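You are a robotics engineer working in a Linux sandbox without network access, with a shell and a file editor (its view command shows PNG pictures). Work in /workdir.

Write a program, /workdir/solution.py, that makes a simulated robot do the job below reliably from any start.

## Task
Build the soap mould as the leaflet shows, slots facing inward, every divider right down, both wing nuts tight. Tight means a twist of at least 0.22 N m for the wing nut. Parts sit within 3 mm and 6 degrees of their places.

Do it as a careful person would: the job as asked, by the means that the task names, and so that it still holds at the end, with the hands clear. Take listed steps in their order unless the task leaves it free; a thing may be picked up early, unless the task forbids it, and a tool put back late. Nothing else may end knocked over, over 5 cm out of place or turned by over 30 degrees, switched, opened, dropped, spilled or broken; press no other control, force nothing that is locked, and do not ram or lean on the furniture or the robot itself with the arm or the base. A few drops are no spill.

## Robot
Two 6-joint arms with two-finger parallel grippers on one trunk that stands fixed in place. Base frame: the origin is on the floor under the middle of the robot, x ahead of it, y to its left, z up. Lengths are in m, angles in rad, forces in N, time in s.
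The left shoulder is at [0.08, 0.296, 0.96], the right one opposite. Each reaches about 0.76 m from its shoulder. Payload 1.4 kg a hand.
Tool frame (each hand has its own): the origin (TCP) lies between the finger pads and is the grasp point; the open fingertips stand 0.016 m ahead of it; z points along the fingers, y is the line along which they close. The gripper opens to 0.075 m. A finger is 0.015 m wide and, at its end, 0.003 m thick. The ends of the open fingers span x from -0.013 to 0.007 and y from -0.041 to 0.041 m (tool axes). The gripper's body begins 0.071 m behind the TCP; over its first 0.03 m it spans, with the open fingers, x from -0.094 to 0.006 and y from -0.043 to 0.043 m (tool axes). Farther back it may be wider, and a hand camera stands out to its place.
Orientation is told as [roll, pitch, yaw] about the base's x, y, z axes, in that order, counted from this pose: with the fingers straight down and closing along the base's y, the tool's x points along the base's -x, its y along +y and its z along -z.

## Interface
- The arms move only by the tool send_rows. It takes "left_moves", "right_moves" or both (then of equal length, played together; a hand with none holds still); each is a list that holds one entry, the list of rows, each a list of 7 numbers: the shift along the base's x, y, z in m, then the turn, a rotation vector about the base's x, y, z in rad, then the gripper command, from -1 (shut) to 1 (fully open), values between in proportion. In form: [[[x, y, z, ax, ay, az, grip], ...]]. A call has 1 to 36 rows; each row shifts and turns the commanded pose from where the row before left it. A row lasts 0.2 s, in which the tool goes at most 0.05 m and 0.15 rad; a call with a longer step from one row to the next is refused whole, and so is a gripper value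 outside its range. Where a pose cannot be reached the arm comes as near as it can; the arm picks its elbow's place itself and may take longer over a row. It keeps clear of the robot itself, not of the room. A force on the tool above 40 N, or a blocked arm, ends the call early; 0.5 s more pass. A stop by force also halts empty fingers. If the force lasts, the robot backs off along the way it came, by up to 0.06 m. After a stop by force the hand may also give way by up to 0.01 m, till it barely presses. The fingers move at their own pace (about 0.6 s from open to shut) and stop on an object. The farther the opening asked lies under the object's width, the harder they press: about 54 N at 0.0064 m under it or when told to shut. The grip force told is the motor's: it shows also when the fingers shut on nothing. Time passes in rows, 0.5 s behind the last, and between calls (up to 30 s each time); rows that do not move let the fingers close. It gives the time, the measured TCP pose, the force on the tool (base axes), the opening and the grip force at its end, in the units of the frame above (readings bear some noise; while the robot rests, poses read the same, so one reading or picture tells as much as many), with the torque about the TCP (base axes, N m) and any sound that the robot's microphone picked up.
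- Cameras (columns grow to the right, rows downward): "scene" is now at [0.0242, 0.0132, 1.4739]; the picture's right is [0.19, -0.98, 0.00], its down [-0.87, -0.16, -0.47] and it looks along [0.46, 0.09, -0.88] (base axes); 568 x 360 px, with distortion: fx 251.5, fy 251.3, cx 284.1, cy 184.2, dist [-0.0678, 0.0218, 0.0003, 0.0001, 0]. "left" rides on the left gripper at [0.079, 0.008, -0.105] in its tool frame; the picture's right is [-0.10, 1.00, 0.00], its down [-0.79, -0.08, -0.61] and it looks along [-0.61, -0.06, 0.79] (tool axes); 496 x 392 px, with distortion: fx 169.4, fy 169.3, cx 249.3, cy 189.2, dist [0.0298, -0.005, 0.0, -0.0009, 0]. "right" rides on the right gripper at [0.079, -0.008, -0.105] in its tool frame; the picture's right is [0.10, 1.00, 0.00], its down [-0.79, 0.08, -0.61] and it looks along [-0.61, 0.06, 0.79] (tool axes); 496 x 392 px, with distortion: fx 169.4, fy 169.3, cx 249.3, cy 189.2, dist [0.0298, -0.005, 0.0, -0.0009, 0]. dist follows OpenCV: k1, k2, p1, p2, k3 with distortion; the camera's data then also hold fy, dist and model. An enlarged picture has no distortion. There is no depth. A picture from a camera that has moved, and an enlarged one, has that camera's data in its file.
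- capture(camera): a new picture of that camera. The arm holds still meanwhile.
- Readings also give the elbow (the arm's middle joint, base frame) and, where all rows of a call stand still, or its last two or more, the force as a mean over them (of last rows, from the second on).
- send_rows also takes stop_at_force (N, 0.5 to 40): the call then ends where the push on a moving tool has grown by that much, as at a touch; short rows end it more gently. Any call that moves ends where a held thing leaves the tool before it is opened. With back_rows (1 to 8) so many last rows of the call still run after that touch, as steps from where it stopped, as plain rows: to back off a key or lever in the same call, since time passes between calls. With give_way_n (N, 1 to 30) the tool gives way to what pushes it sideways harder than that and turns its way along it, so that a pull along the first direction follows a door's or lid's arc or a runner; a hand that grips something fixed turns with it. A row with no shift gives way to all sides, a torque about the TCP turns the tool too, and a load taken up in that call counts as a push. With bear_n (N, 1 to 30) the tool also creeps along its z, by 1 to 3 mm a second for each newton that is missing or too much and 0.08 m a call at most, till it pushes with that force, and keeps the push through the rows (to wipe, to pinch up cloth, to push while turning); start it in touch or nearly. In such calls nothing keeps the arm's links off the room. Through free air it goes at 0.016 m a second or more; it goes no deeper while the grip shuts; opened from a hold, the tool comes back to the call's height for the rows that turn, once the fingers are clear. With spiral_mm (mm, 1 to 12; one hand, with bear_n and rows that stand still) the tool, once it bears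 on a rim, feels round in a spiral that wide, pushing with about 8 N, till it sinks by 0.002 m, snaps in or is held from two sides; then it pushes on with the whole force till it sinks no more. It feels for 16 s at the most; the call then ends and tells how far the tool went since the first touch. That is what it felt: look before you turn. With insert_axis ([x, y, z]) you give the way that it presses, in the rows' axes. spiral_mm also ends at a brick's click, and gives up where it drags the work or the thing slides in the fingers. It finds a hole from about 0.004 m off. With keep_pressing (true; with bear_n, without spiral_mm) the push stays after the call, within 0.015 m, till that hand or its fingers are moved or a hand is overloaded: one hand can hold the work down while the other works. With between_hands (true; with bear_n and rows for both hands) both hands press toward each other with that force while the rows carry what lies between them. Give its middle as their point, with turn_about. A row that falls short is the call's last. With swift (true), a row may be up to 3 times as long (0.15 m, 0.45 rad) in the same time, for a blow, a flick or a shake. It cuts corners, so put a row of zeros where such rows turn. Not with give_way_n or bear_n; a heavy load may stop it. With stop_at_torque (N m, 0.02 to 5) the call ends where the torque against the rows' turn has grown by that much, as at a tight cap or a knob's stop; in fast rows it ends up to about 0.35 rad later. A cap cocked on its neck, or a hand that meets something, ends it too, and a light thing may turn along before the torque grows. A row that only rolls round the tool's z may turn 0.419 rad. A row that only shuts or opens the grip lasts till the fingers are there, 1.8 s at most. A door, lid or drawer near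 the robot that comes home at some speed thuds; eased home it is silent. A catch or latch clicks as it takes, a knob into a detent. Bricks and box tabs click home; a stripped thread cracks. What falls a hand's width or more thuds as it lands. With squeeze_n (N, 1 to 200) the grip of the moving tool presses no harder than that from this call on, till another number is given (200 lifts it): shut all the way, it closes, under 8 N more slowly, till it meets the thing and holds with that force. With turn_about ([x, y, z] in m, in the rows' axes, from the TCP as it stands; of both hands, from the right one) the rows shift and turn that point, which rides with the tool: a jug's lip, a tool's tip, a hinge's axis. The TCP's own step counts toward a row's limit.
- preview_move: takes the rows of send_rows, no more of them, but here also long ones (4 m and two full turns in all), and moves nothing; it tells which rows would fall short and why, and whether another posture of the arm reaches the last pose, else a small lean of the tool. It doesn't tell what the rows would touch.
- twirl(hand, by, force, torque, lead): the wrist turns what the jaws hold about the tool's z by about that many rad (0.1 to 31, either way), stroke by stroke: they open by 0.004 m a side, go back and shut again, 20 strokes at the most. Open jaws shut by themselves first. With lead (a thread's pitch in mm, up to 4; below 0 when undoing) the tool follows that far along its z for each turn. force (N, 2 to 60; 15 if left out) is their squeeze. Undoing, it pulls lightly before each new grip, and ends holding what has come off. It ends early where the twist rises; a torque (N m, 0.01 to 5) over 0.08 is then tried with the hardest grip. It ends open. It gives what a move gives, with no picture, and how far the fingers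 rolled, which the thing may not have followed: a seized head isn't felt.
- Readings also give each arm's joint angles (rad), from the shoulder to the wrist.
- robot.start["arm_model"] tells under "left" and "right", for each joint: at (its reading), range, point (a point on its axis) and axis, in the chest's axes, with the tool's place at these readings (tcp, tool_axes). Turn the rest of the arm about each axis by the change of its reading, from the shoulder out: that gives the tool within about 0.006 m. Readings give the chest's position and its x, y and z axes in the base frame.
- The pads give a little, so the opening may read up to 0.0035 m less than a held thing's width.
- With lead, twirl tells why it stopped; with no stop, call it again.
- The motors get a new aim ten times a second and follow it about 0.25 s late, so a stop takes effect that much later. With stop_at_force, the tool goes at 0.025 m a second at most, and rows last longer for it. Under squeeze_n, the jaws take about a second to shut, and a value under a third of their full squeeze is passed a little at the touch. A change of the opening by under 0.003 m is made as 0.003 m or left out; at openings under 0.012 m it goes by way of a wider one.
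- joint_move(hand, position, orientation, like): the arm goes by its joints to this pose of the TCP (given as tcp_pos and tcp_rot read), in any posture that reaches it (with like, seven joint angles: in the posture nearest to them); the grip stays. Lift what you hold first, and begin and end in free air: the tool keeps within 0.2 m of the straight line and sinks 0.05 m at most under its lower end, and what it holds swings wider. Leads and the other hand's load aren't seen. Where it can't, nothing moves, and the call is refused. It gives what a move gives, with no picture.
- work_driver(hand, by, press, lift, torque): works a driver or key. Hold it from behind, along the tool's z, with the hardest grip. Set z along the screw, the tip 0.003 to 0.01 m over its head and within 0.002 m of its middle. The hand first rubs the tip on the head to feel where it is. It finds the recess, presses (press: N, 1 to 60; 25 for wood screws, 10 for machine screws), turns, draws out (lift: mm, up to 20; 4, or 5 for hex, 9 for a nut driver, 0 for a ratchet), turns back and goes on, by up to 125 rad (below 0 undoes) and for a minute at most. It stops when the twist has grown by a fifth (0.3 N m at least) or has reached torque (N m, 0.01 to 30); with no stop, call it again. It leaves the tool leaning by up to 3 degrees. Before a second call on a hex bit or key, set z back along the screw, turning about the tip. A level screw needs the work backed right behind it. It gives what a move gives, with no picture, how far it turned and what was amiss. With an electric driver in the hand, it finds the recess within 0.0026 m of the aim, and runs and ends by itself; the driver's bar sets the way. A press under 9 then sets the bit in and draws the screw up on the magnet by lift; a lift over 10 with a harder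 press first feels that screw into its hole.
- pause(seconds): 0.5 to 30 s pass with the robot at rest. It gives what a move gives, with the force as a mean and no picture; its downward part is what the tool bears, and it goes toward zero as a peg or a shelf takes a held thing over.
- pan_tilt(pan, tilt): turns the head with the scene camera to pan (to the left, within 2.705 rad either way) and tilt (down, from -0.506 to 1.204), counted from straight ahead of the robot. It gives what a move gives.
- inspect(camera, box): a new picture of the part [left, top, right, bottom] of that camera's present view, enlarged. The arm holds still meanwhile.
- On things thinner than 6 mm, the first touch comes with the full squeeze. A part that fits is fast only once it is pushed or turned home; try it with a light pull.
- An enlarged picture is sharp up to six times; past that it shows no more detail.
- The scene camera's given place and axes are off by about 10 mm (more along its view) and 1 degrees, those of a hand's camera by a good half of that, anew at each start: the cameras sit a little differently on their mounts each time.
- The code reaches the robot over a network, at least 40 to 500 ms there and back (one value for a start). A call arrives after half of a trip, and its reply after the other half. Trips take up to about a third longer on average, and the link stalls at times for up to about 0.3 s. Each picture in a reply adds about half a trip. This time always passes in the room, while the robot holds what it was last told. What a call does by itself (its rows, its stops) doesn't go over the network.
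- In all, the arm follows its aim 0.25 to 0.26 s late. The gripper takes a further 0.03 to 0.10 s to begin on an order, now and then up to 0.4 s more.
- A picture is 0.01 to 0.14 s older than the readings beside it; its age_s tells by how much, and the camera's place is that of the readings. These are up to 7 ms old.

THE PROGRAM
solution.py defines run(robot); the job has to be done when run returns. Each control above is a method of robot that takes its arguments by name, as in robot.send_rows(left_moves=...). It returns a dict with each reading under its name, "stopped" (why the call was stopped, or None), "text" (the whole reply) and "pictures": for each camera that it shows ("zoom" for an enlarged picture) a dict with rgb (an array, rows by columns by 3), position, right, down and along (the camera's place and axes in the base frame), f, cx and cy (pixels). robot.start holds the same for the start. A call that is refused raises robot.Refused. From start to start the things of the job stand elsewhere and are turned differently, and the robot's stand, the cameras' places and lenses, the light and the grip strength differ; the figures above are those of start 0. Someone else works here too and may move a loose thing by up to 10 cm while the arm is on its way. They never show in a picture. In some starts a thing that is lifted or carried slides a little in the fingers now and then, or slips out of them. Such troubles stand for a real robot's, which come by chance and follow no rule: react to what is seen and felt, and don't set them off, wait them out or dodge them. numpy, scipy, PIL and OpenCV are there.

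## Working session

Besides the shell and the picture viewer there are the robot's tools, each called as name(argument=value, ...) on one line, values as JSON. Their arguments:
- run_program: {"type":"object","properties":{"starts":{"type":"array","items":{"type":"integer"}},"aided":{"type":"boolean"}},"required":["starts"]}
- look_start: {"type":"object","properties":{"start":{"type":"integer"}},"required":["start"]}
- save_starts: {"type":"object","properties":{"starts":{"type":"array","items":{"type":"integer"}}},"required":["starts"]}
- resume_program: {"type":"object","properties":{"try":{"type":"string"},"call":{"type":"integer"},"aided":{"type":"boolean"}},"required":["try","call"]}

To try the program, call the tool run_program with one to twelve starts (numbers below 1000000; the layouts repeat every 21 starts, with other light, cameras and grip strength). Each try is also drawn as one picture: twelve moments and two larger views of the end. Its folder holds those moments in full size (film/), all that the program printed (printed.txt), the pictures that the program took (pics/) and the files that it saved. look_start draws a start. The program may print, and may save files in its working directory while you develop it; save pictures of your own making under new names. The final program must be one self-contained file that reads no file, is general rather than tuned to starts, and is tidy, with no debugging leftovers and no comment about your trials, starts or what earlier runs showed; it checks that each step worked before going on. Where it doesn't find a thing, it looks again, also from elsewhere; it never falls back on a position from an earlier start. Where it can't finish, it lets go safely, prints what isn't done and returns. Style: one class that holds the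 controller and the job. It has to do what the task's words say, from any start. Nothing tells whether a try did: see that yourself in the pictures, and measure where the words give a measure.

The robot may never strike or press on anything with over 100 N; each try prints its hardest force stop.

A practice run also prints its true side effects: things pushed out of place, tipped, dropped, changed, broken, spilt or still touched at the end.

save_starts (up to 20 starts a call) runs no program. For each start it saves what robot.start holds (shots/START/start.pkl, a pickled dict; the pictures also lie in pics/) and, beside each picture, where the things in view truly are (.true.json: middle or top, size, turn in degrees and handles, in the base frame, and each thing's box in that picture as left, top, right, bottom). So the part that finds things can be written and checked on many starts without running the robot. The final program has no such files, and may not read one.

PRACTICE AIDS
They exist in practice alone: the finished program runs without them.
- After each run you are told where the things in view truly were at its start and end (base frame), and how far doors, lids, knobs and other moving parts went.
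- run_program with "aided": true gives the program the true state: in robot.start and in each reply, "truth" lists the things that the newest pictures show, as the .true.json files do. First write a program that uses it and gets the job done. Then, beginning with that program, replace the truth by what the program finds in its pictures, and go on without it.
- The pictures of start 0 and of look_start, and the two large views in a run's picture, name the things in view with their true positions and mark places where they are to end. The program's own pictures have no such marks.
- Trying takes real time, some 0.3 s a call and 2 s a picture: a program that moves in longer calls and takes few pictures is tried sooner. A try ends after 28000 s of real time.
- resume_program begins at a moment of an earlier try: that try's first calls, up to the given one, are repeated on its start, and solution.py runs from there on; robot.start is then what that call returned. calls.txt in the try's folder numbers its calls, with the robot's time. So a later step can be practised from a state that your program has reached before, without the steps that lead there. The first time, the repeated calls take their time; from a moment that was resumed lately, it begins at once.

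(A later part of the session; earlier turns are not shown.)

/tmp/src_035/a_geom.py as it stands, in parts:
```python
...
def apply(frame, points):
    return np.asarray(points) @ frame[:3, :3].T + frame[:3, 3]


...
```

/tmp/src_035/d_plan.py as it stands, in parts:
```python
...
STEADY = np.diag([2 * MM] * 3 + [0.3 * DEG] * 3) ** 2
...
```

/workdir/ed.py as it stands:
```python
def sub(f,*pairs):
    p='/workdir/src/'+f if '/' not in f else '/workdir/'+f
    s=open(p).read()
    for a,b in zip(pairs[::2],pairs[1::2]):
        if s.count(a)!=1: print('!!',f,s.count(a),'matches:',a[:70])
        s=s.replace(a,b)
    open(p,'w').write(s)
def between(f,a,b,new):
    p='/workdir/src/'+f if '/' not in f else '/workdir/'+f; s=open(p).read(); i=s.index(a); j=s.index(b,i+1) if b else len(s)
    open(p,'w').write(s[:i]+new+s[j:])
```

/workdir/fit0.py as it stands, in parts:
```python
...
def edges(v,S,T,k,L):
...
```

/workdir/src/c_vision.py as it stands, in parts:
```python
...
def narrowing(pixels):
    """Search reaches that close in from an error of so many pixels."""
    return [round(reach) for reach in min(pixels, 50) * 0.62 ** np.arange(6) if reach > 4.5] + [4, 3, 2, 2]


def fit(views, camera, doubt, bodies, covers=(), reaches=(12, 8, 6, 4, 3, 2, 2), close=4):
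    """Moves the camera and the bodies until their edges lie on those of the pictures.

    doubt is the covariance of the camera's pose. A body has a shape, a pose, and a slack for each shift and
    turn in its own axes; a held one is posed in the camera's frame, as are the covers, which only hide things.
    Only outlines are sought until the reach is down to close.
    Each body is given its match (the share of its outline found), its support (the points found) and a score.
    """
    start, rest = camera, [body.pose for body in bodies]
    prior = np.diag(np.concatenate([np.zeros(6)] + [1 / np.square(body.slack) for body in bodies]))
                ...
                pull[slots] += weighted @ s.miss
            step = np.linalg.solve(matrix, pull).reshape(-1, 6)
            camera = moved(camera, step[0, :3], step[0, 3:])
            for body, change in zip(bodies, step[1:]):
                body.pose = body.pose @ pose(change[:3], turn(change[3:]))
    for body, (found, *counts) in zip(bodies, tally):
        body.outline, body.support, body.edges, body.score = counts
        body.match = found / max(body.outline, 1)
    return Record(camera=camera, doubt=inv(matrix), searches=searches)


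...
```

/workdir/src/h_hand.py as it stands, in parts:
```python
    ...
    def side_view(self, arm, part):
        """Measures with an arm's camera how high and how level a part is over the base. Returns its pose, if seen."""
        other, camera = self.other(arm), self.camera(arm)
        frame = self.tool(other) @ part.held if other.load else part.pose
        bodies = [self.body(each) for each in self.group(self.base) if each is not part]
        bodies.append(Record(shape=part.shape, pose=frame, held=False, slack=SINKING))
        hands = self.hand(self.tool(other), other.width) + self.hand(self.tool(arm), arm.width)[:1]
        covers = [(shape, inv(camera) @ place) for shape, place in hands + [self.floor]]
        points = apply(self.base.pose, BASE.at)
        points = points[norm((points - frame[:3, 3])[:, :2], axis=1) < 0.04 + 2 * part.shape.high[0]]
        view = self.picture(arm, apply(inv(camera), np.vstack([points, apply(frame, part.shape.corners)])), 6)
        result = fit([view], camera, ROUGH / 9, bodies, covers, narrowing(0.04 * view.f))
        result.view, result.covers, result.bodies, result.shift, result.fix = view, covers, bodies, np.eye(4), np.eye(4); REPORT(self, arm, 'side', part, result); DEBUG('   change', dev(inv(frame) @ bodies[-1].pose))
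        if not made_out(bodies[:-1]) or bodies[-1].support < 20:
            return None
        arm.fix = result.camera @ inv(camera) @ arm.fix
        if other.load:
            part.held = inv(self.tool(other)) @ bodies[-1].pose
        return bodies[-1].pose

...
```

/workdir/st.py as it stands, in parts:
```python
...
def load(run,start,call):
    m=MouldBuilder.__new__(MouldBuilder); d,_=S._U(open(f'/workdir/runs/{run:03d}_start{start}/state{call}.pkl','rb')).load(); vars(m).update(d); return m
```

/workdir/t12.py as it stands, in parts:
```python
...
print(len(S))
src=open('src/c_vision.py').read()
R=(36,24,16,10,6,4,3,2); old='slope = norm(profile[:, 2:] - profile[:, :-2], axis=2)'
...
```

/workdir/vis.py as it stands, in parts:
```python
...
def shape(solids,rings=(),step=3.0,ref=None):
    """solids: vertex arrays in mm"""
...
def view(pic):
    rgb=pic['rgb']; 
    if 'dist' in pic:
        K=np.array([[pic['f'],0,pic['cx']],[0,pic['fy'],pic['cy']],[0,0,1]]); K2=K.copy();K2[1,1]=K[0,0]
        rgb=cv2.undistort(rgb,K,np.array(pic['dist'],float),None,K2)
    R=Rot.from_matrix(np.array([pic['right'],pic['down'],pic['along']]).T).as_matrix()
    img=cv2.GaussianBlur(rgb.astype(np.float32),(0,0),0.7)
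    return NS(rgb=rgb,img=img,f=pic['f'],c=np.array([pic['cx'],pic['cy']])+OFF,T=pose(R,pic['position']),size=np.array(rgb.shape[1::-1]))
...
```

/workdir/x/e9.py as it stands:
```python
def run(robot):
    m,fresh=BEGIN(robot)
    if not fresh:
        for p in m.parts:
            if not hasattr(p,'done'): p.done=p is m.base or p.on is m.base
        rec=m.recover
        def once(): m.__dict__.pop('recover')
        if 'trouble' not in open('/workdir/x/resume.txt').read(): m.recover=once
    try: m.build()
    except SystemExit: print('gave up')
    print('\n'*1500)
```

```bash
cd /workdir && python3 - <<'E'
import pickle,numpy as np,itertools
a=np.array(sum([pickle.load(open(f'/workdir/v/t7_{k}.pkl','rb')) for k in (0,1)],[])); best=a[np.arange(len(a)),a[:,:,0].argmax(1)]
for n in (2,3):
  for c in itertools.combinations(range(5),n):
    s=a[:,c]; p=s[np.arange(len(a)),s[:,:,0].argmax(1)]; print(c,(p[:,0]-best[:,0]).mean().round(1),(np.abs(p[:,1]-best[:,1])>1).sum(),end=' ; ')
print(np.sort(best[:,0]).round()[:40])
E
cat > p1.py <<'E'
from ed import *
sub('src/c_vision.py','''def fit(views, camera, doubt, bodies, covers=(), reaches=(12, 8, 6, 4, 3, 2, 2), close=4):
''','''def close_in(views, camera, doubt, bodies, covers, reaches, close):
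''','''    return Record(camera=camera, doubt=inv(matrix), searches=searches)
''','''    return Record(camera=camera, bodies=bodies, tally=tally.sum(0), searches=searches)


def fit(views, camera, doubt, bodies, covers=(), reaches=(12, 8, 6, 4, 3, 2, 2)):
    """Closes in by the outlines and, if that leaves many edges out, by all edges. The better result counts."""
    results = []
    for close in (4, np.inf):
        results.append(close_in(views, camera, doubt, [Record(**vars(body)) for body in bodies], covers, reaches, close))
        if results[0].tally[2] > 0.85 * results[0].tally[3]:
            break
    best = max(results, key=lambda result: result.tally[4])
    for body, fitted in zip(bodies, best.bodies):
        vars(body).update(vars(fitted))
    return best
''')
sub('src/h_hand.py','ROUGH / 9, bodies, covers, narrowing(0.04 * view.f))','3 * STEADY, bodies, covers, narrowing(0.03 * view.f))','apply(frame, part.shape.corners)])), 6)','apply(frame, part.shape.corners)])), 9)')
E
python3 p1.py; grep -n "\.doubt" src/*.py; python3 build.py x/e9.py
```

```text
(0, 1) -46.1 28 ; (0, 2) -0.3 0 ; (0, 3) -0.3 0 ; (0, 4) -31.9 20 ; (1, 2) -2.1 0 ; (1, 3) -2.2 0 ; (1, 4) -33.5 20 ; (2, 3) -21.9 4 ; (2, 4) -21.6 4 ; (3, 4) -21.7 4 ; (0, 1, 2) -0.1 0 ; (0, 1, 3) -0.1 0 ; (0, 1, 4) -31.1 21 ; (0, 2, 3) -0.3 0 ; (0, 2, 4) -0.2 0 ; (0, 3, 4) -0.2 0 ; (1, 2, 3) -2.1 0 ; (1, 2, 4) -2.0 0 ; (1, 3, 4) -2.0 0 ; (2, 3, 4) -21.6 4 ; [ 46.  79.  84. 110. 110. 177. 209. 224. 297. 303. 313. 313. 314. 331.
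 340. 348. 352. 353. 355. 356. 362. 363. 366. 367. 367. 373. 374. 374.
 379. 380. 382. 385. 386. 389. 390. 399. 399. 401. 401. 403.]
```

run_program(starts=[0,4,9,10,11,12,13,14], aided=true)

```text
start 0: the program ran to its end; ended at 2065 s after 984 calls; force stops 0; side effects: none; picture: runs/039_start0/film.png
truly, at the start (base frame, m): mould base middle [0.509, 0.13, 0.784], turned -90.0 degrees; long mould side middle [0.327, 0.382, 0.764], turned 92.0 degrees; short mould end middle [0.462, 0.316, 0.76], turned -31.0 degrees; clamp bar middle [0.351, 0.126, 0.748], turned 139.0 degrees; long mould side middle [0.65, 0.533, 0.764], turned 178.0 degrees; short mould end middle [0.625, 0.277, 0.76], turned -76.0 degrees; clamp bar middle [0.539, 0.411, 0.748], turned 6.0 degrees; long divider middle [0.584, -0.161, 0.764], turned -58.0 degrees; cross divider middle [0.498, -0.215, 0.773], turned -58.0 degrees; cross divider middle [0.526, -0.197, 0.773], turned -58.0 degrees; cross divider middle [0.555, -0.179, 0.773], turned -58.0 degrees; wing nut middle [0.384, 0.007, 0.747], turned 160.0 degrees; wing nut middle [0.429, -0.157, 0.747], turned -32.0 degrees; divider block middle [0.541, -0.188, 0.747], turned -58.0 degrees
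truly, at the end (base frame, m): mould base middle [0.364, 0.025, 0.784], turned -90.0 degrees; long mould side middle [0.311, 0.024, 0.778], turned -90.0 degrees; short mould end middle [0.364, 0.117, 0.782], turned -179.0 degrees; clamp bar middle [0.364, 0.136, 0.804], turned 91.0 degrees; long mould side middle [0.418, 0.026, 0.778], turned 90.0 degrees; short mould end middle [0.365, -0.067, 0.782], turned 0.0 degrees; clamp bar middle [0.365, -0.085, 0.804], turned -89.0 degrees; long divider middle [0.364, 0.025, 0.78], turned 90.0 degrees; cross divider middle [0.365, -0.02, 0.789], turned 1.0 degrees; cross divider middle [0.365, 0.025, 0.789], turned -179.0 degrees; cross divider middle [0.364, 0.07, 0.789], turned 1.0 degrees; wing nut middle [0.365, -0.085, 0.822], turned 69.0 degrees; wing nut middle [0.364, 0.135, 0.822], turned 158.0 degrees; divider block middle [0.537, -0.191, 0.747], turned -56.0 degrees
 0.08 lag 1.3
  twist 34 0.107 friction 0.08 lag 1.4
  twist 26 0.15 friction 0.08 lag 1.6
  twist 18 0.223 friction 0.08 lag 1.9
  twist 10 0.187 friction 0.08 lag 1.9
  twist 2 0.257 friction 0.08 lag 2.1
#238 look l BASE z1.7 0.95/219 1.00/54 0.77/90 0.79/115 0.95/126 0.96/167 0.93/71 0.41/150 0.92/206 1.00/46 0.77/110 0.91/137 0.38/32 0.14/31 shift [-3.  -0.9 -0.5] fix [0.4 0.1 0.3] held [ 0.  -0.1  0.  -0.  -0.   0.2]
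  twist -6 0.373 friction 0.08 lag 2.4
#239 look l BASE z1.6 0.76/196 1.00/40 0.72/84 0.88/85 0.85/74 0.95/179 0.96/57 1.00/165 0.93/158 1.00/36 0.72/89 0.95/130 0.39/28 0.08/28 shift [-0.3  0.2 -0.1] fix [-0.2  0.   0.1] held [ 0.6 -0.4  0.   0.1  0.   0.1]
#240 side r NUT z4.8 0.84/64 0.92/48 0.91/107 0.67/114 0.00/18 0.95/96 0.93/81 0.98/207 0.00/0 0.98/121 0.00/0 0.00/0 0.61/31 shift [0. 0. 0.] fix [0. 0. 0.]
   change [-0.2 -0.1 -1.5  0.   0.4  0. ]
  at [  1.1  -1.4   0.3  -0.2   1.6 -10.8] [0.9 2.6 2.3]
== saved wing nut call 982 t 2057.7
The mould is built.

start 4: the program ran to its end; ended at 1908 s after 977 calls; force stops 0; side effects: mould bar is still touched; mould nut is still touched; picture: runs/039_start4/film.png
truly, at the start (base frame, m): mould base middle [0.581, 0.177, 0.784], turned 94.0 degrees; long mould side middle [0.386, 0.482, 0.764], turned 93.0 degrees; short mould end middle [0.428, 0.183, 0.76], turned 106.0 degrees; clamp bar middle [0.423, -0.092, 0.748], turned 175.0 degrees; long mould side middle [0.457, 0.382, 0.764], turned 84.0 degrees; short mould end middle [0.554, 0.383, 0.76], turned 59.0 degrees; clamp bar middle [0.712, 0.425, 0.748], turned -31.0 degrees; long divider middle [0.58, -0.146, 0.764], turned -74.0 degrees; cross divider middle [0.482, -0.174, 0.773], turned -74.0 degrees; cross divider middle [0.515, -0.164, 0.773], turned -74.0 degrees; cross divider middle [0.547, -0.155, 0.773], turned -74.0 degrees; wing nut middle [0.44, 0.034, 0.747], turned 110.0 degrees; wing nut middle [0.33, -0.118, 0.747], turned 136.0 degrees; divider block middle [0.531, -0.16, 0.747], turned -74.0 degrees
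truly, at the end (base frame, m): mould base middle [0.419, 0.05, 0.784], turned 34.0 degrees; long mould side middle [0.449, 0.006, 0.778], turned 33.0 degrees; short mould end middle [0.497, 0.1, 0.782], turned 124.0 degrees; clamp bar middle [0.327, -0.011, 0.804], turned 22.0 degrees; long mould side middle [0.391, 0.093, 0.778], turned -146.0 degrees; short mould end middle [0.343, -0.002, 0.782], turned -56.0 degrees; clamp bar middle [0.511, 0.11, 0.804], turned -149.0 degrees; long divider middle [0.42, 0.049, 0.78], turned -147.0 degrees; cross divider middle [0.383, 0.025, 0.789], turned 123.0 degrees; cross divider middle [0.42, 0.049, 0.789], turned 124.0 degrees; cross divider middle [0.457, 0.074, 0.789], turned -57.0 degrees; wing nut middle [0.402, -0.144, 0.75], turned 89.0 degrees; wing nut middle [0.328, -0.011, 0.823], turned -88.0 degrees; divider block middle [0.531, -0.16, 0.747], turned -73.0 degrees

  scores [851.]
#234 choose l BASE z1.7 1.00/258 0.92/128 0.95/155 0.65/130 0.96/138 0.98/144 0.98/180 0.09/49 0.95/227 0.69/101 0.97/137 0.95/162 shift [ 1.4  2.7 -1.5] fix [-0.1 -0.3 -0.3]
  scores [920.]
#235 choose l BASE z1.8 1.00/250 0.92/124 0.99/165 0.67/135 0.95/139 0.97/146 0.98/185 0.09/52 0.99/240 0.61/102 0.97/141 0.99/168 shift [ 0.  -0.1  0. ] fix [ 0.2 -0.1  0. ]
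== saved stock call 967 t 1883.6
#236 look r BASE z2.1 0.82/211 1.00/69 0.68/118 0.46/118 0.79/147 0.88/108 0.53/90 0.11/39 0.97/204 0.97/70 0.70/124 0.73/153 shift [-2.3 -1.8  0.2] fix [ 2.3  0.3 -0.3]
  watch [ 46  62  62  93  93 105   0   0  55  53  78  77   0  82  82] [0.11 0.23 1.07]
#237 look r NUT z3.9 0.06/40 0.50/1 0.00/0 0.00/0 0.35/12 0.67/37 0.00/0 0.00/27 0.00/0 0.96/42 0.00/0 0.59/109 shift [1.3 2.6 0.3] fix [-1.3 -0.2  0.1]
  nut 2.0 60 width 0.0168
Setback: the jaws did not shut on the wing nut.
  in build > work > fasten > take_nut call 977 t 1907.4
== saved trouble call 977 t 1907.4
gave up

start 9: the program ran to its end; ended at 2406 s after 1082 calls; force stops 0; side effects: none; picture: runs/039_start9/film.png
truly, at the start (base frame, m): mould base middle [0.546, 0.106, 0.784], turned 84.0 degrees; long mould side middle [0.388, 0.424, 0.764], turned -106.0 degrees; short mould end middle [0.645, 0.436, 0.76], turned 95.0 degrees; clamp bar middle [0.372, 0.122, 0.748], turned 31.0 degrees; long mould side middle [0.458, 0.392, 0.764], turned 93.0 degrees; short mould end middle [0.721, 0.38, 0.76], turned 93.0 degrees; clamp bar middle [0.519, 0.417, 0.748], turned 7.0 degrees; long divider middle [0.612, -0.168, 0.764], turned -72.0 degrees; cross divider middle [0.515, -0.199, 0.773], turned -72.0 degrees; cross divider middle [0.547, -0.189, 0.773], turned -72.0 degrees; cross divider middle [0.58, -0.178, 0.773], turned -72.0 degrees; wing nut middle [0.425, -0.152, 0.747], turned 78.0 degrees; wing nut middle [0.41, -0.294, 0.747], turned -153.0 degrees; divider block middle [0.564, -0.184, 0.747], turned -72.0 degrees
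truly, at the end (base frame, m): mould base middle [0.41, 0.05, 0.784], turned 87.0 degrees; long mould side middle [0.462, 0.048, 0.778], turned 87.0 degrees; short mould end middle [0.414, 0.142, 0.782], turned 177.0 degrees; clamp bar middle [0.414, 0.159, 0.804], turned 88.0 degrees; long mould side middle [0.356, 0.052, 0.778], turned -93.0 degrees; short mould end middle [0.406, -0.042, 0.782], turned -2.0 degrees; clamp bar middle [0.404, -0.06, 0.804], turned -92.0 degrees; long divider middle [0.41, 0.05, 0.78], turned 87.0 degrees; cross divider middle [0.412, 0.095, 0.789], turned 178.0 degrees; cross divider middle [0.408, 0.006, 0.789], turned 178.0 degrees; cross divider middle [0.41, 0.051, 0.789], turned 178.0 degrees; wing nut middle [0.415, 0.16, 0.822], turned 144.0 degrees; wing nut middle [0.404, -0.06, 0.822], turned -111.0 degrees; divider block middle [0.554, -0.177, 0.747], turned -83.0 degrees
width 0.0138
  twist 12 0.147 friction 0.08 lag 1.6
  twist 4 0.22 friction 0.08 lag 2.1
  twist -4 0.2 friction 0.08 lag 1.7
  twist -12 0.173 friction 0.08 lag 1.6
  twist -20 0.32 friction 0.08 lag 2.3
#255 look l BASE z1.8 0.75/224 0.96/53 0.73/85 0.68/88 0.91/75 0.92/53 0.96/179 1.00/172 0.92/168 0.56/84 0.96/38 1.00/131 0.06/13 0.21/37 shift [-1.9 -1.8 -0.9] fix [-0.2 -0.1 -0.2] held [ 1.6  0.7  0.1 -0.3 -0.  -0.1]
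  twist -28 0.417 friction 0.08 lag 2.4
#256 look l BASE z1.8 0.78/236 1.00/16 0.59/84 0.00/53 0.91/59 0.97/69 0.95/182 1.00/191 0.88/123 0.54/60 0.91/27 0.93/96 0.10/19 0.21/36 shift [ 0.2 -0.5 -0.3] fix [-0.2  0.1  0.1] held [-0.2  0.4 -0.  -0.1  0.  -0. ]
#257 side r NUT z3.7 0.97/84 0.96/50 0.92/113 0.85/125 0.80/46 0.41/68 0.96/143 0.99/215 0.00/0 0.00/0 1.00/120 0.00/0 0.62/24 shift [0. 0. 0.] fix [0. 0. 0.]
   change [-0.5 -0.1 -0.1  0.1 -0.4 -0. ]
  at [  2.4  -0.2   1.7   0.1  -0.7 -33.3] [3.3 1.5 0.1]
== saved wing nut call 1080 t 2396.4
The mould is built.

start 10: the program ran to its end; ended at 750 s after 493 calls; force stops 0; side effects: none; picture: runs/039_start10/film.png
truly, at the start (base frame, m): mould base middle [0.465, -0.114, 0.784], turned -92.0 degrees; long mould side middle [0.467, 0.287, 0.764], turned -94.0 degrees; short mould end middle [0.691, 0.075, 0.76], turned -113.0 degrees; clamp bar middle [0.421, 0.14, 0.748], turned -175.0 degrees; long mould side middle [0.532, 0.237, 0.764], turned 95.0 degrees; short mould end middle [0.405, 0.301, 0.76], turned 65.0 degrees; clamp bar middle [0.685, 0.204, 0.748], turned 48.0 degrees; long divider middle [0.685, -0.37, 0.764], turned -96.0 degrees; cross divider middle [0.584, -0.359, 0.773], turned -96.0 degrees; cross divider middle [0.618, -0.363, 0.773], turned -96.0 degrees; cross divider middle [0.652, -0.366, 0.773], turned -96.0 degrees; wing nut middle [0.5, -0.374, 0.747], turned -165.0 degrees; wing nut middle [0.514, -0.502, 0.747], turned 151.0 degrees
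truly, at the end (base frame, m): mould base middle [0.468, -0.06, 0.784], turned -85.0 degrees; long mould side middle [0.415, -0.065, 0.778], turned -85.0 degrees; clamp bar middle [0.421, 0.51, 0.748], turned 1.0 degrees; long mould side middle [0.521, -0.055, 0.778], turned 95.0 degrees; short mould end middle [0.461, 0.031, 0.782], turned -175.0 degrees; clamp bar middle [0.685, 0.204, 0.748], turned 48.0 degrees; long divider middle [0.685, -0.37, 0.764], turned -96.0 degrees; cross divider middle [0.584, -0.359, 0.773], turned -96.0 degrees; cross divider middle [0.618, -0.363, 0.773], turned -96.0 degrees; cross divider middle [0.652, -0.366, 0.773], turned -96.0 degrees; wing nut middle [0.5, -0.374, 0.747], turned -165.0 degrees; wing nut middle [0.514, -0.502, 0.747], turned 151.0 degrees; divider block middle [0.635, -0.364, 0.747], turned -96.0 degrees; leaflet middle [0.901, -0.094, 0.873], turned -108.0 degrees
lamp bar [0.58 0.37 0.45] [344. 464. 740.] -90
located wing nut [0.57 0.35 0.43] [ 500.5  -387.32  747.57] -165
located wing nut [0.54 0.41 0.38] [ 507.47 -514.52  747.57] 152
  scores [695.]
#104 choose r BASE z1.8 0.98/379 0.94/190 0.99/316 0.82/140 1.00/172 shift [ 0.4  2.5 -1.1] fix [-0.3 -0.2 -0. ]
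  scores [694.]
#105 choose r BASE z1.9 0.99/381 0.94/190 0.99/317 0.91/140 1.00/171 shift [-0.   0.1  0. ] fix [-0.1 -0.  -0. ]
== saved stock call 490 t 746.1
  scores [444. 115.]
#106 choose r BLOCK z2.1 0.74/76 0.97/175 0.97/151 0.96/180 0.98/196 shift [6.6 2.  0. ] fix [0.4 0.2 0.2]
  scores [435. 435. 113. 112.]
#107 choose r BLOCK z2.4 0.68/66 0.98/176 0.95/150 0.99/180 0.98/192 shift [-2.1  0.3 -0. ] fix [ 0.4  0.  -0. ]
plan long divider [inf inf] left slop (0, 0) tip [-13.13   0.    34.36] tilt [-30, -30] to [470.27 -61.6  762.  ] 94
Setback: the long divider is out of reach.
  in build > work > fit_in > fetch > plan call 493 t 749.5
== saved trouble call 493 t 749.5
gave up

start 11: the program ran to its end; ended at 1149 s after 620 calls; force stops 0; side effects: none; picture: runs/039_start11/film.png
truly, at the start (base frame, m): mould base middle [0.653, 0.064, 0.784], turned -85.0 degrees; long mould side middle [0.422, 0.389, 0.764], turned -79.0 degrees; short mould end middle [0.497, 0.231, 0.76], turned -5.0 degrees; clamp bar middle [0.399, 0.089, 0.748], turned -12.0 degrees; long mould side middle [0.547, 0.456, 0.764], turned 81.0 degrees; short mould end middle [0.474, 0.014, 0.76], turned 106.0 degrees; clamp bar middle [0.711, 0.338, 0.748], turned 164.0 degrees; long divider middle [0.558, -0.214, 0.764], turned -66.0 degrees; cross divider middle [0.464, -0.254, 0.773], turned -66.0 degrees; cross divider middle [0.495, -0.241, 0.773], turned -66.0 degrees; cross divider middle [0.526, -0.227, 0.773], turned -66.0 degrees; wing nut middle [0.397, -0.149, 0.747], turned -10.0 degrees; wing nut middle [0.4, -0.288, 0.747], turned 117.0 degrees; divider block middle [0.511, -0.234, 0.747], turned -66.0 degrees
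truly, at the end (base frame, m): mould base middle [0.469, 0.053, 0.784], turned -95.0 degrees; long mould side middle [0.416, 0.057, 0.778], turned -95.0 degrees; short mould end middle [0.462, -0.039, 0.782], turned -5.0 degrees; clamp bar middle [0.46, -0.057, 0.804], turned -95.0 degrees; long mould side middle [0.522, 0.049, 0.778], turned 85.0 degrees; short mould end middle [0.476, 0.145, 0.782], turned 176.0 degrees; clamp bar middle [0.711, 0.338, 0.748], turned 164.0 degrees; long divider middle [0.47, 0.053, 0.78], turned 85.0 degrees; cross divider middle [0.465, 0.009, 0.789], turned -4.0 degrees; cross divider middle [0.469, 0.053, 0.789], turned -4.0 degrees; cross divider middle [0.473, 0.098, 0.789], turned -4.0 degrees; wing nut middle [0.397, -0.149, 0.747], turned -10.0 degrees; wing nut middle [0.4, -0.288, 0.747], turned 117.0 degrees; leaflet middle [0.924, 0.003, 0.873], turned -90.0 degrees; divider block middle [0.507, -0.236, 0.747], turned -67.0 degrees
1.7 1.  0.2] fix [ 0.6  0.  -0.1]
  scores [922.]
#145 choose l BASE z1.8 0.98/299 0.93/153 0.88/107 0.89/147 0.89/146 0.97/239 0.97/155 0.99/207 0.92/121 0.93/135 shift [ 0.1 -0.  -0. ] fix [-0.1  0.  -0. ]
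== saved stock call 609 t 1125.1
  scores [146. 107.  53.]
#146 choose l BAR z2.9 0.95/253 shift [13.3  6.8  0.8] fix [-0.1  0.1  0.4]
  scores [153. 116.  98.  93.  88.  83.  74.  62.]
#147 choose l BAR z2.5 0.95/254 shift [ 0. -0.  0.] fix [0.1 0.  0.3]
plan clamp bar [13.97 13.62] left slop (0, -25) tip [-6.41  0.   24.69] tilt [-20, -20] to [420. 360. 740.] -90
  scores [103. 102.  52.  45.  31.  24.   9.]
#148 choose l BAR z1.9 0.98/206 shift [1.7 1.2 0.2] fix [-1.5 -0.1  0.1]
#149 look l BAR z2.4 0.83/224 shift [ 0.2 -0.6 -0.1] fix [-0.8 -0.   0.2]
  approach miss [ 3.9  6.5 -6.  -0.9  0.8 -0. ] [-1.5 -0.3  3.7]
Setback: the jaws did not get round the clamp bar.
  in build > work > fit_in > fetch > pick > approach call 620 t 1148.8
== saved trouble call 620 t 1148.8
gave up

start 12: the program ran to its end; ended at 1075 s after 637 calls; force stops 0; side effects: mould end is still touched; picture: runs/039_start12/film.png
truly, at the start (base frame, m): mould base middle [0.467, 0.055, 0.784], turned -74.0 degrees; long mould side middle [0.255, 0.232, 0.764], turned -97.0 degrees; short mould end middle [0.632, 0.437, 0.76], turned 88.0 degrees; clamp bar middle [0.312, -0.019, 0.748], turned -6.0 degrees; long mould side middle [0.507, 0.274, 0.764], turned -178.0 degrees; short mould end middle [0.49, 0.505, 0.76], turned -167.0 degrees; clamp bar middle [0.51, 0.37, 0.748], turned -125.0 degrees; long divider middle [0.408, -0.258, 0.764], turned -104.0 degrees; cross divider middle [0.309, -0.233, 0.773], turned -104.0 degrees; cross divider middle [0.342, -0.241, 0.773], turned -104.0 degrees; cross divider middle [0.375, -0.25, 0.773], turned -104.0 degrees; wing nut middle [0.324, -0.131, 0.747], turned 138.0 degrees; wing nut middle [0.262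, -0.135, 0.747], turned -119.0 degrees; divider block middle [0.358, -0.245, 0.747], turned -104.0 degrees
truly, at the end (base frame, m): mould base middle [0.343, 0.068, 0.784], turned -84.0 degrees; long mould side middle [0.29, 0.062, 0.778], turned -84.0 degrees; short mould end middle [0.632, 0.437, 0.76], turned 88.0 degrees; clamp bar middle [0.41, -0.429, 0.748], turned -57.0 degrees; long mould side middle [0.396, 0.073, 0.778], turned -84.0 degrees; short mould end middle [0.333, 0.159, 0.822], turned -174.0 degrees; clamp bar middle [0.51, 0.37, 0.748], turned -125.0 degrees; long divider middle [0.408, -0.258, 0.764], turned -104.0 degrees; cross divider middle [0.309, -0.233, 0.773], turned -104.0 degrees; cross divider middle [0.342, -0.241, 0.773], turned -104.0 degrees; cross divider middle [0.375, -0.25, 0.773], turned -104.0 degrees; wing nut middle [0.324, -0.131, 0.747], turned 138.0 degrees; wing nut middle [0.262, -0.135, 0.747], turned -119.0 degrees; divider block middle [0.358, -0.245, 0.747], turned -104.0 degrees; leaflet middle [0.754, 0.001, 0.873], turned -77.0 degrees
/247 0.98/222 shift [0. 0. 0.] fix [0. 0. 0.]
   change [ 0.1  0.1  0.1 -0.1  0.1  0.1]
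  at [-0.2  1.4 40.6  0.2  0.3  0. ] [0.7 0.5 4.4]
#144 look l BASE z6.0 0.93/156 0.95/114 0.97/67 0.43/123 shift [-0.6 -0.2 -0.1] fix [ 0.1 -0.  -0. ] held [ 1.1 -0.3 -0.1 -0.3  0.  -0.1]
  from [-0.2 -0.7 41.1  0.1 -0.1 -0.1]
#145 side r END z2.5 1.00/186 0.99/136 1.00/252 0.97/222 shift [0. 0. 0.] fix [0. 0. 0.]
   change [-0.3  0.3 -0.3  0.  -0.3  0.1]
  at [ 0.   1.2 40.3  0.6  0.1  0.3] [-1.3  0.4  5.1]
#146 look l BASE z6.0 0.91/148 0.93/119 0.97/81 0.42/114 shift [ 0.2 -0.3 -0.1] fix [-0.3  0.1  0.1] held [-0.8 -0.2 -0.1  0.1  0.  -0.1]
  from [-0.5  0.1 41.7 -0.   0.   0.1]
#147 side r END z2.5 1.00/182 0.98/136 0.99/239 0.97/220 shift [0. 0. 0.] fix [0. 0. 0.]
   change [0.4 0.2 0.1 0.  0.1 0.1]
  at [ 0.2 -0.4 40.1  0.2  0.2  0.1] [0.2 0.  4.3]
Setback: the short end would not go in.
  in build > work > fit_in > insert > lower call 637 t 1074.3
== saved trouble call 637 t 1074.3
gave up

start 13: the program ran to its end; ended at 1932 s after 1019 calls; force stops 1, the hardest at 40 N; side effects: none; picture: runs/039_start13/film.png
truly, at the start (base frame, m): mould base middle [0.496, 0.146, 0.784], turned 9.0 degrees; long mould side middle [0.426, 0.417, 0.764], turned 99.0 degrees; short mould end middle [0.63, 0.326, 0.76], turned -73.0 degrees; clamp bar middle [0.627, 0.01, 0.748], turned -95.0 degrees; long mould side middle [0.507, 0.504, 0.764], turned 87.0 degrees; short mould end middle [0.686, 0.53, 0.76], turned -101.0 degrees; clamp bar middle [0.572, 0.456, 0.748], turned -178.0 degrees; long divider middle [0.563, -0.115, 0.764], turned -64.0 degrees; cross divider middle [0.472, -0.159, 0.773], turned -64.0 degrees; cross divider middle [0.502, -0.144, 0.773], turned -64.0 degrees; cross divider middle [0.533, -0.13, 0.773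], turned -64.0 degrees; wing nut middle [0.363, -0.077, 0.747], turned 27.0 degrees; wing nut middle [0.373, -0.214, 0.747], turned 77.0 degrees; divider block middle [0.518, -0.137, 0.747], turned -64.0 degrees
truly, at the end (base frame, m): mould base middle [0.404, 0.079, 0.784], turned 83.0 degrees; long mould side middle [0.351, 0.085, 0.778], turned -97.0 degrees; short mould end middle [0.393, -0.013, 0.782], turned -7.0 degrees; clamp bar middle [0.391, -0.03, 0.804], turned -96.0 degrees; long mould side middle [0.457, 0.073, 0.778], turned 83.0 degrees; short mould end middle [0.415, 0.169, 0.782], turned 173.0 degrees; clamp bar middle [0.417, 0.188, 0.804], turned -96.0 degrees; long divider middle [0.405, 0.078, 0.78], turned 83.0 degrees; cross divider middle [0.399, 0.034, 0.789], turned -7.0 degrees; cross divider middle [0.404, 0.079, 0.789], turned -7.0 degrees; cross divider middle [0.41, 0.122, 0.789], turned -7.0 degrees; wing nut middle [0.417, 0.188, 0.822], turned 112.0 degrees; wing nut middle [0.391, -0.03, 0.822], turned 39.0 degrees
.97/82 1.00/93 0.96/193 0.94/38 0.84/32 0.06/11 0.55/33 0.60/63 shift [-0.1  0.1 -0. ] fix [0.  0.2 0.2] held [-0.2  0.9 -0.  -0.3  0.   0.3]
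  twist -49 0.21 friction 0.07 lag 2.0
  twist -57 0.327 friction 0.07 lag 2.5
#242 look l BASE z1.9 0.86/205 1.00/7 0.54/58 0.00/46 1.00/29 0.45/77 0.97/64 0.00/0 1.00/199 0.00/0 0.94/36 0.45/36 0.00/0 0.06/24 shift [ 0.3 -0.1 -0.1] fix [-0.1  0.1  0. ] held [ 0.3  0.1  0.  -0.   0.  -0.1]
  twist -65 0.367 friction 0.07 lag 2.6
#243 look l BASE z2.0 0.76/165 1.00/25 0.53/50 0.00/33 0.92/20 0.90/81 0.97/61 0.00/0 0.97/203 0.00/0 0.94/37 0.74/52 0.00/0 0.03/29 shift [-3.4 -1.6 -1.8] fix [-0.3  0.2  0.2] held [ 0. -0. -0.  0.  0. -0.]
#244 side r NUT z4.3 0.80/80 1.00/54 0.91/120 0.92/107 0.95/42 0.97/99 0.97/66 0.00/0 0.92/213 0.00/0 0.95/115 0.00/0 0.59/24 shift [0. 0. 0.] fix [0. 0. 0.]
   change [ 1.4  0.2 -2.6 -0.1  1.9  0. ]
  at [  1.2   1.1  -0.3  -0.    1.4 -68.6] [ 3.5 -1.7  0.3]
== saved wing nut call 1017 t 1924.7
The mould is built.

start 14: the program ran to its end; ended at 646 s after 393 calls; force stops 0; side effects: none; picture: runs/039_start14/film.png
truly, at the start (base frame, m): mould base middle [0.519, 0.111, 0.784], turned -85.0 degrees; long mould side middle [0.344, 0.405, 0.764], turned -115.0 degrees; short mould end middle [0.683, 0.183, 0.76], turned -90.0 degrees; clamp bar middle [0.347, 0.1, 0.748], turned 62.0 degrees; long mould side middle [0.46, 0.455, 0.764], turned 103.0 degrees; short mould end middle [0.539, 0.384, 0.76], turned 62.0 degrees; clamp bar middle [0.641, 0.468, 0.748], turned 91.0 degrees; long divider middle [0.57, -0.158, 0.764], turned -82.0 degrees; cross divider middle [0.469, -0.172, 0.773], turned -82.0 degrees; cross divider middle [0.502, -0.167, 0.773], turned -82.0 degrees; cross divider middle [0.536, -0.163, 0.773], turned -82.0 degrees; wing nut middle [0.391, -0.064, 0.747], turned 106.0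 degrees; wing nut middle [0.405, -0.209, 0.747], turned 142.0 degrees; divider block middle [0.519, -0.165, 0.747], turned -82.0 degrees
truly, at the end (base frame, m): mould base middle [0.357, 0.076, 0.784], turned -89.0 degrees; long mould side middle [0.411, 0.077, 0.778], turned 91.0 degrees; short mould end middle [0.683, 0.183, 0.76], turned -90.0 degrees; clamp bar middle [0.436, 0.4, 0.755], turned 152.0 degrees; long mould side middle [0.455, 0.456, 0.746], turned 93.0 degrees; short mould end middle [0.539, 0.384, 0.76], turned 63.0 degrees; clamp bar middle [0.641, 0.468, 0.748], turned 91.0 degrees; long divider middle [0.57, -0.158, 0.764], turned -82.0 degrees; cross divider middle [0.469, -0.172, 0.773], turned -82.0 degrees; cross divider middle [0.502, -0.167, 0.773], turned -82.0 degrees; cross divider middle [0.536, -0.163, 0.773], turned -82.0 degrees; wing nut middle [0.39, -0.29, 0.75], turned 149.0 degrees; wing nut middle [0.405, -0.209, 0.747], turned 142.0 degrees; divider block middle [0.519, -0.165, 0.747], turned -82.0 degrees; leaflet middle [0.834, 0.215, 0.873], turned -83.0 degrees
.43 0.25 0.3 ] [426. 354. 740.] -115
located short end [0.6  0.31 0.32] [546. 372. 740.] 65
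located short end [0.58 0.32 0.27] [688. 170. 740.] 89
located wing nut [0.52 0.34 0.31] [ 401.61 -230.59  747.57] 153
located wing nut [0.41 0.37 0.31] [ 396.67 -309.63  747.57] -176
  scores [605.]
#68 choose l BASE z1.7 1.00/619 0.98/413 shift [0.7 0.7 0. ] fix [-0.2 -0.2  0.1]
  scores [605.]
#69 choose l BASE z1.8 1.00/623 0.98/402 shift [ 0.  -0.1  0. ] fix [-0.1 -0.   0. ]
== saved stock call 390 t 641.0
  scores [240. 196. 147. 145. -19. -55.]
#70 choose l SIDE z1.8 0.94/407 shift [ 5.3  3.4 -0. ] fix [ 0.8 -0.3 -0. ]
  scores [242. 242. 196. 196.  73.  73.  71.  71.]
#71 choose l SIDE z1.8 0.94/409 shift [-0.  0.  0.] fix [ 0.  -0.1 -0. ]
plan long side [inf inf] left slop (0, 0) tip [ 8.87  0.   43.36] tilt [0, -30] to [312.29  67.84 754.  ] -90
Setback: the long side is out of reach.
  in build > work > fit_in > fetch > plan call 393 t 645.2
== saved trouble call 393 t 645.2
gave up
```

```bash
cd /workdir && export OMP_NUM_THREADS=1; grep -A1 -H "^Setback" runs/039_start*/printed.txt | grep -v '^--' | sed 's/runs.039_start//; s/.printed.txt//; s/build > work > //' | paste - - | cut -c1-190; grep -h LAG runs/039_start*/printed.txt | cut -c1-170; grep -H "^edge" runs/039_start*/printed.txt
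```

```text
10:Setback: the short end would not go in.	10-  in fit_in > insert > lower call 332 t 518.8
10:Setback: the long divider is out of reach.	10-  in fit_in > fetch > plan call 429 t 671.2
10:Setback: the long divider is out of reach.	10-  in fit_in > fetch > plan call 461 t 710.1
10:Setback: the long divider is out of reach.	10-  in fit_in > fetch > plan call 493 t 749.5
11:Setback: the jaws did not get round the clamp bar.	11-  in fit_in > fetch > pick > approach call 490 t 930.5
11:Setback: the jaws did not get round the clamp bar.	11-  in fit_in > fetch > pick > approach call 532 t 999.6
11:Setback: the jaws did not get round the clamp bar.	11-  in fit_in > fetch > pick > approach call 576 t 1074.3
11:Setback: the jaws did not get round the clamp bar.	11-  in fit_in > fetch > pick > approach call 620 t 1148.8
12:Setback: the jaws did not get round the wing nut.	12-  in bring_base > set_aside > fetch > pick > approach call 123 t 190.9
12:Setback: the short end would not go in.	12-  in fit_in > insert > lower call 379 t 624.0
12:Setback: the short end would not go in.	12-  in fit_in > insert > lower call 506 t 841.1
12:Setback: the short end would not go in.	12-  in fit_in > insert > lower call 637 t 1074.3
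14:Setback: the base is not where it was pulled to.	14-  in bring_base > drag call 217 t 366.8
14:Setback: the long side is not where it seemed to be.	14-  in fit_in > fetch > examine call 329 t 552.6
14:Setback: the long side is out of reach.	14-  in fit_in > fetch > plan call 361 t 597.5
14:Setback: the long side is out of reach.	14-  in fit_in > fetch > plan call 393 t 645.2
4:Setback: the cross divider is no longer in its place.	4-  in fit_in > fetch > pick > approach call 473 t 841.7
4:Setback: the jaws did not shut on the wing nut.	4-  in fasten > take_nut call 889 t 1756.0
4:Setback: the jaws did not shut on the wing nut.	4-  in fasten > take_nut call 933 t 1832.2
4:Setback: the jaws did not shut on the wing nut.	4-  in fasten > take_nut call 977 t 1907.4
9:Setback: the cross divider is no longer in its place.	9-  in fit_in > fetch > pick > approach call 411 t 802.6
9:Setback: the wing nut is out of reach.	9-  in fasten > start_nut > set_aside > fetch > plan call 811 t 1734.0
  LAG call 331 left [ 7. -0. 30.] q [-54.  83. -78.  66.  26. -53.] None []
  LAG call 117 right [0. 0. 0.] q [  46.    9.   48.   32.    9. -106.] None (row 2: the arm would meet the robot's body; short by 0.004 m and 0.017 rad)
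  LAG call 118 right [0. 0. 0.] q [  46.    9.   48.   32.    9. -106.] None (row 1: the arm would meet the robot's body; short by 0.004 m and 0.017 rad)
  LAG call 119 right [0. 0. 0.] q [  46.    9.   48.   32.    9. -106.] None (row 1: the arm would meet the robot's body; short by 0.005 m and 0.017 rad)
  LAG call 121 right [0. 0. 0.] q [  46.    9.   48.   32.    9. -106.] None (row 1: the arm would meet the robot's body; short by 0.009 m and 0.035 rad)
  LAG call 122 right [0. 0. 0.] q [  46.    9.   48.   32.    9. -106.] None (row 1: the arm would meet the robot's body; short by 0.009 m and 0.035 rad)
  LAG call 123 right [0. 0. 0.] q [  46.    9.   48.   32.    9. -106.] None (row 2: the arm would meet the robot's body; short by 0.006 m and 0.035 rad)
  LAG call 124 right [0. 0. 0.] q [  46.    9.   48.   32.    9. -106.] None (row 1: the arm would meet the robot's body; short by 0.01 m and 0.035 rad)
  LAG call 284 left [0. 0. 0.] q [ 17.  69. -33.  10.  19. -66.] stopped in row 5 (left hand): the force on the tool passed its limit at 40 N (the readings are from after
  LAG call 302 left [0. 0. 0.] q [-23.  17.  50. -12.  10. -15.] stopped in row 11 (left hand): the force on the tool changed by as much as was asked; the commanded pose 
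runs/039_start0/printed.txt:edge 0.26716783889781026 0.00783889781024465
runs/039_start10/printed.txt:edge 0.37162467639969066 0.0018192568335835418
runs/039_start11/printed.txt:edge 0.3673738350283908 -0.014736400180526516
runs/039_start12/printed.txt:edge 0.22515699304833972 0.06556447691118178
runs/039_start13/printed.txt:edge 0.3359745911395195 -0.002551717623350846
runs/039_start14/printed.txt:edge 0.2760104677239348 0.016182009649058485
runs/039_start4/printed.txt:edge 0.26285113035325075 0.011130353250697
runs/039_start9/printed.txt:edge 0.3057551162750016 0.023687703573090302
```

```bash
cd /workdir && grep -n "SIDE\|scores\|located long\|plan long\|saved" runs/039_start12/printed.txt | sed -n 1,200p | awk '/located long side/{p=1} p' | grep -v "NUT\|BAR" | cut -c1-150 | sed -n 1,70p
```

```text
5:located long side [0.59 0.23 0.24] [272. 222. 740.] -100
6:located long side [0.58 0.24 0.26] [526. 248. 740.] 178
13:== saved stock call 68 t 93.7
14:  scores [203. 119.  15.  -5. -80. -82.]
15:#1 choose l SIDE z2.0 0.96/304 shift [ 0.4 -0.6 -1.1] fix [-0.2 -0.1  0.1]
16:  scores [201. 201. 176. 170. 125. 124. 122. 122.]
17:#2 choose l SIDE z1.7 0.95/301 shift [-0.1 -0.   0. ] fix [ 0.  -0.1  0. ]
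18:plan long side [1.25] left slop (0, 0) tip [-54.   0.  46.] tilt [0, 0] to [330. 360. 740.] 90
19:  scores [145. 117. 115.  92.  88.  88.  82.]
20:#3 choose l SIDE z1.3 0.96/217 shift [1.1 0.7 0.2] fix [ 0.3 -0.1  0. ]
21:#4 look l SIDE z1.8 0.99/221 shift [ 0.6 -0.5 -0.1] fix [ 0.9 -0.2  0. ]
24:#5 load l SIDE z1.6 0.81/170 shift [0. 0. 0.] fix [0. 0. 0.] held [ 0.9 -0.2 -0.4  0.6  0.1 -0.3]
25:#6 load l SIDE z1.6 0.87/139 shift [0. 0. 0.] fix [0. 0. 0.] held [ 0.1 -0.2 -0.  -0.8 -0.   0.1]
27:#7 look l SIDE z1.9 1.00/229 shift [-1.1 -0.1  0.1] fix [-1.6 -0.1 -0.1]
28:  scores [95. 47. 11.]
30:  scores [101.  58.  56.  55.  53.  52.  40.  36.]
33:  scores [107. 106.  95.  69.  57.  56.  48.]
42:  scores [ 56.  51.  36.  35.  -1. -12. -16. -21.]
44:  scores [ 59.  57. -15. -28.]
58:== saved trouble call 123 t 190.9
62:located long side [0.66 0.26 0.24] [526. 248. 740.] 178
63:located long side [0.64 0.2  0.22] [328. 360. 740.] -89
70:  scores [440.]
72:  scores [433.]
74:== saved stock call 157 t 239.4
104:== saved base call 208 t 320.8
105:  scores [282. 164.  20.   6. -36. -42.]
106:#33 choose l SIDE z2.0 1.00/471 shift [ 0.5  2.  -1.1] fix [ 1.  -0.2 -0.4]
107:  scores [293. 293. 165. 165. 154. 145. 122. 120.]
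108:#34 choose l SIDE z1.7 1.00/475 shift [ 0. -0. -0.] fix [ 0.1 -0.1 -0.1]
109:plan long side [0.89] left slop (0, 0) tip [-54.   0.  46.] tilt [0, 0] to [296.28  50.61 754.  ] -88
110:  scores [156. 152. 123. 115. 113. 113. 104.]
111:#35 choose l SIDE z1.4 1.00/279 shift [ 1.7 -2.7  0. ] fix [ 0.7  0.  -0. ]
112:#36 look l SIDE z1.8 1.00/280 shift [ 0.7  0.6 -0. ] fix [ 0.7  0.  -0.2]
115:#37 load l SIDE z1.6 0.89/137 shift [0. 0. 0.] fix [0. 0. 0.] held [ 0.4 -0.9 -1.  -0.9 -0.3 -0.2]
116:#38 load l SIDE z1.6 0.74/123 shift [0. 0. 0.] fix [0. 0. 0.] held [ 0.1 -0.3 -0.3  0.  -0.1 -0.1]
119:#40 side r SIDE z2.3 0.45/794 0.86/393 shift [0. 0. 0.] fix [0. 0. 0.]
123:#42 side r SIDE z2.5 0.27/538 0.76/296 shift [0. 0. 0.] fix [0. 0. 0.]
126:#43 side r SIDE z2.5 0.27/547 0.76/296 shift [0. 0. 0.] fix [0. 0. 0.]
129:#44 side r SIDE z2.5 0.27/550 0.81/345 shift [0. 0. 0.] fix [0. 0. 0.]
132:== saved long side call 241 t 376.8
133:  scores [124. 122.  21.  21. -38. -40.]
134:#45 choose l SIDE z1.7 0.99/205 shift [-3.   2.6  0.4] fix [-0.7 -0.   0. ]
135:  scores [125. 123. 121. 120. 118. 117. 117. 116.]
136:#46 choose l SIDE z1.7 0.96/204 shift [-1.7  0.2  0. ] fix [-0.1 -0.  -0. ]
137:plan long side [9.14 4.25] left slop (0, 0) tip [-56.79   0.    45.93] tilt [10, 10] to [390. 390. 740.] -60
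138:  scores [125. 125. 118. 115. 107. 101.  91.]
139:#47 choose l SIDE z1.4 0.99/202 shift [-7.  -0.9 -0.1] fix [ 0.4 -0.  -0.1]
140:#48 look l SIDE z1.9 0.99/251 shift [-0.9 -0.5 -0. ] fix [ 1.2 -0.1 -0.1]
143:#49 load l SIDE z1.7 0.90/155 shift [0. 0. 0.] fix [0. 0. 0.] held [-1.  -0.4 -3.9 -0.2  2.8 -0.3]
144:#50 load l SIDE z1.8 0.87/167 shift [0. 0. 0.] fix [0. 0. 0.] held [ 0.2 -0.  -0.3  0.1  0.   0. ]
146:#51 look l SIDE z1.9 0.98/198 shift [-0.7 -0.6  0. ] fix [-0.3 -0.2 -0.1]
147:plan long side [1.14] left slop (0, 0) tip [54.  0. 46.] tilt [0, 0] to [403.23  50.65 754.  ] 92
148:  scores [107.  99.  99.  86.  85.  83.  82.]
149:#52 choose l SIDE z1.4 0.96/181 shift [ 2.4 -2.1 -0.1] fix [ 0.4 -0.   0. ]
150:#53 look l SIDE z1.8 0.93/169 shift [ 0.1 -0.5 -0.1] fix [ 0.8 -0.1 -0. ]
153:#54 load l SIDE z1.6 0.84/111 shift [0. 0. 0.] fix [0. 0. 0.] held [ 0.1  0.1 -1.6 -0.1  0.2 -0.3]
154:#55 load l SIDE z1.6 0.76/103 shift [0. 0. 0.] fix [0. 0. 0.] held [-0.1  0.2 -1.5 -0.2  0.1 -0. ]
157:#57 side r SIDE z1.9 0.83/610 0.93/219 0.91/245 shift [0. 0. 0.] fix [0. 0. 0.]
161:#59 side r SIDE z1.9 0.76/449 0.94/220 0.89/205 shift [0. 0. 0.] fix [0. 0. 0.]
164:#60 side r SIDE z1.9 0.73/442 0.95/220 0.88/193 shift [0. 0. 0.] fix [0. 0. 0.]
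167:#61 side r SIDE z1.9 0.67/433 0.94/220 0.91/232 shift [0. 0. 0.] fix [0. 0. 0.]
170:== saved long side call 293 t 466.3
171:  scores [140. 119.   7.   7. -14. -14.]
173:  scores [140. 140. 123. 123.  98.  98.  94.  94.]
176:  scores [86. 69. 64. 56. 50. 40. 31.]
234:== saved trouble call 379 t 624.0
246:  scores [333.]
248:  scores [321.]
250:== saved stock call 421 t 685.8
```

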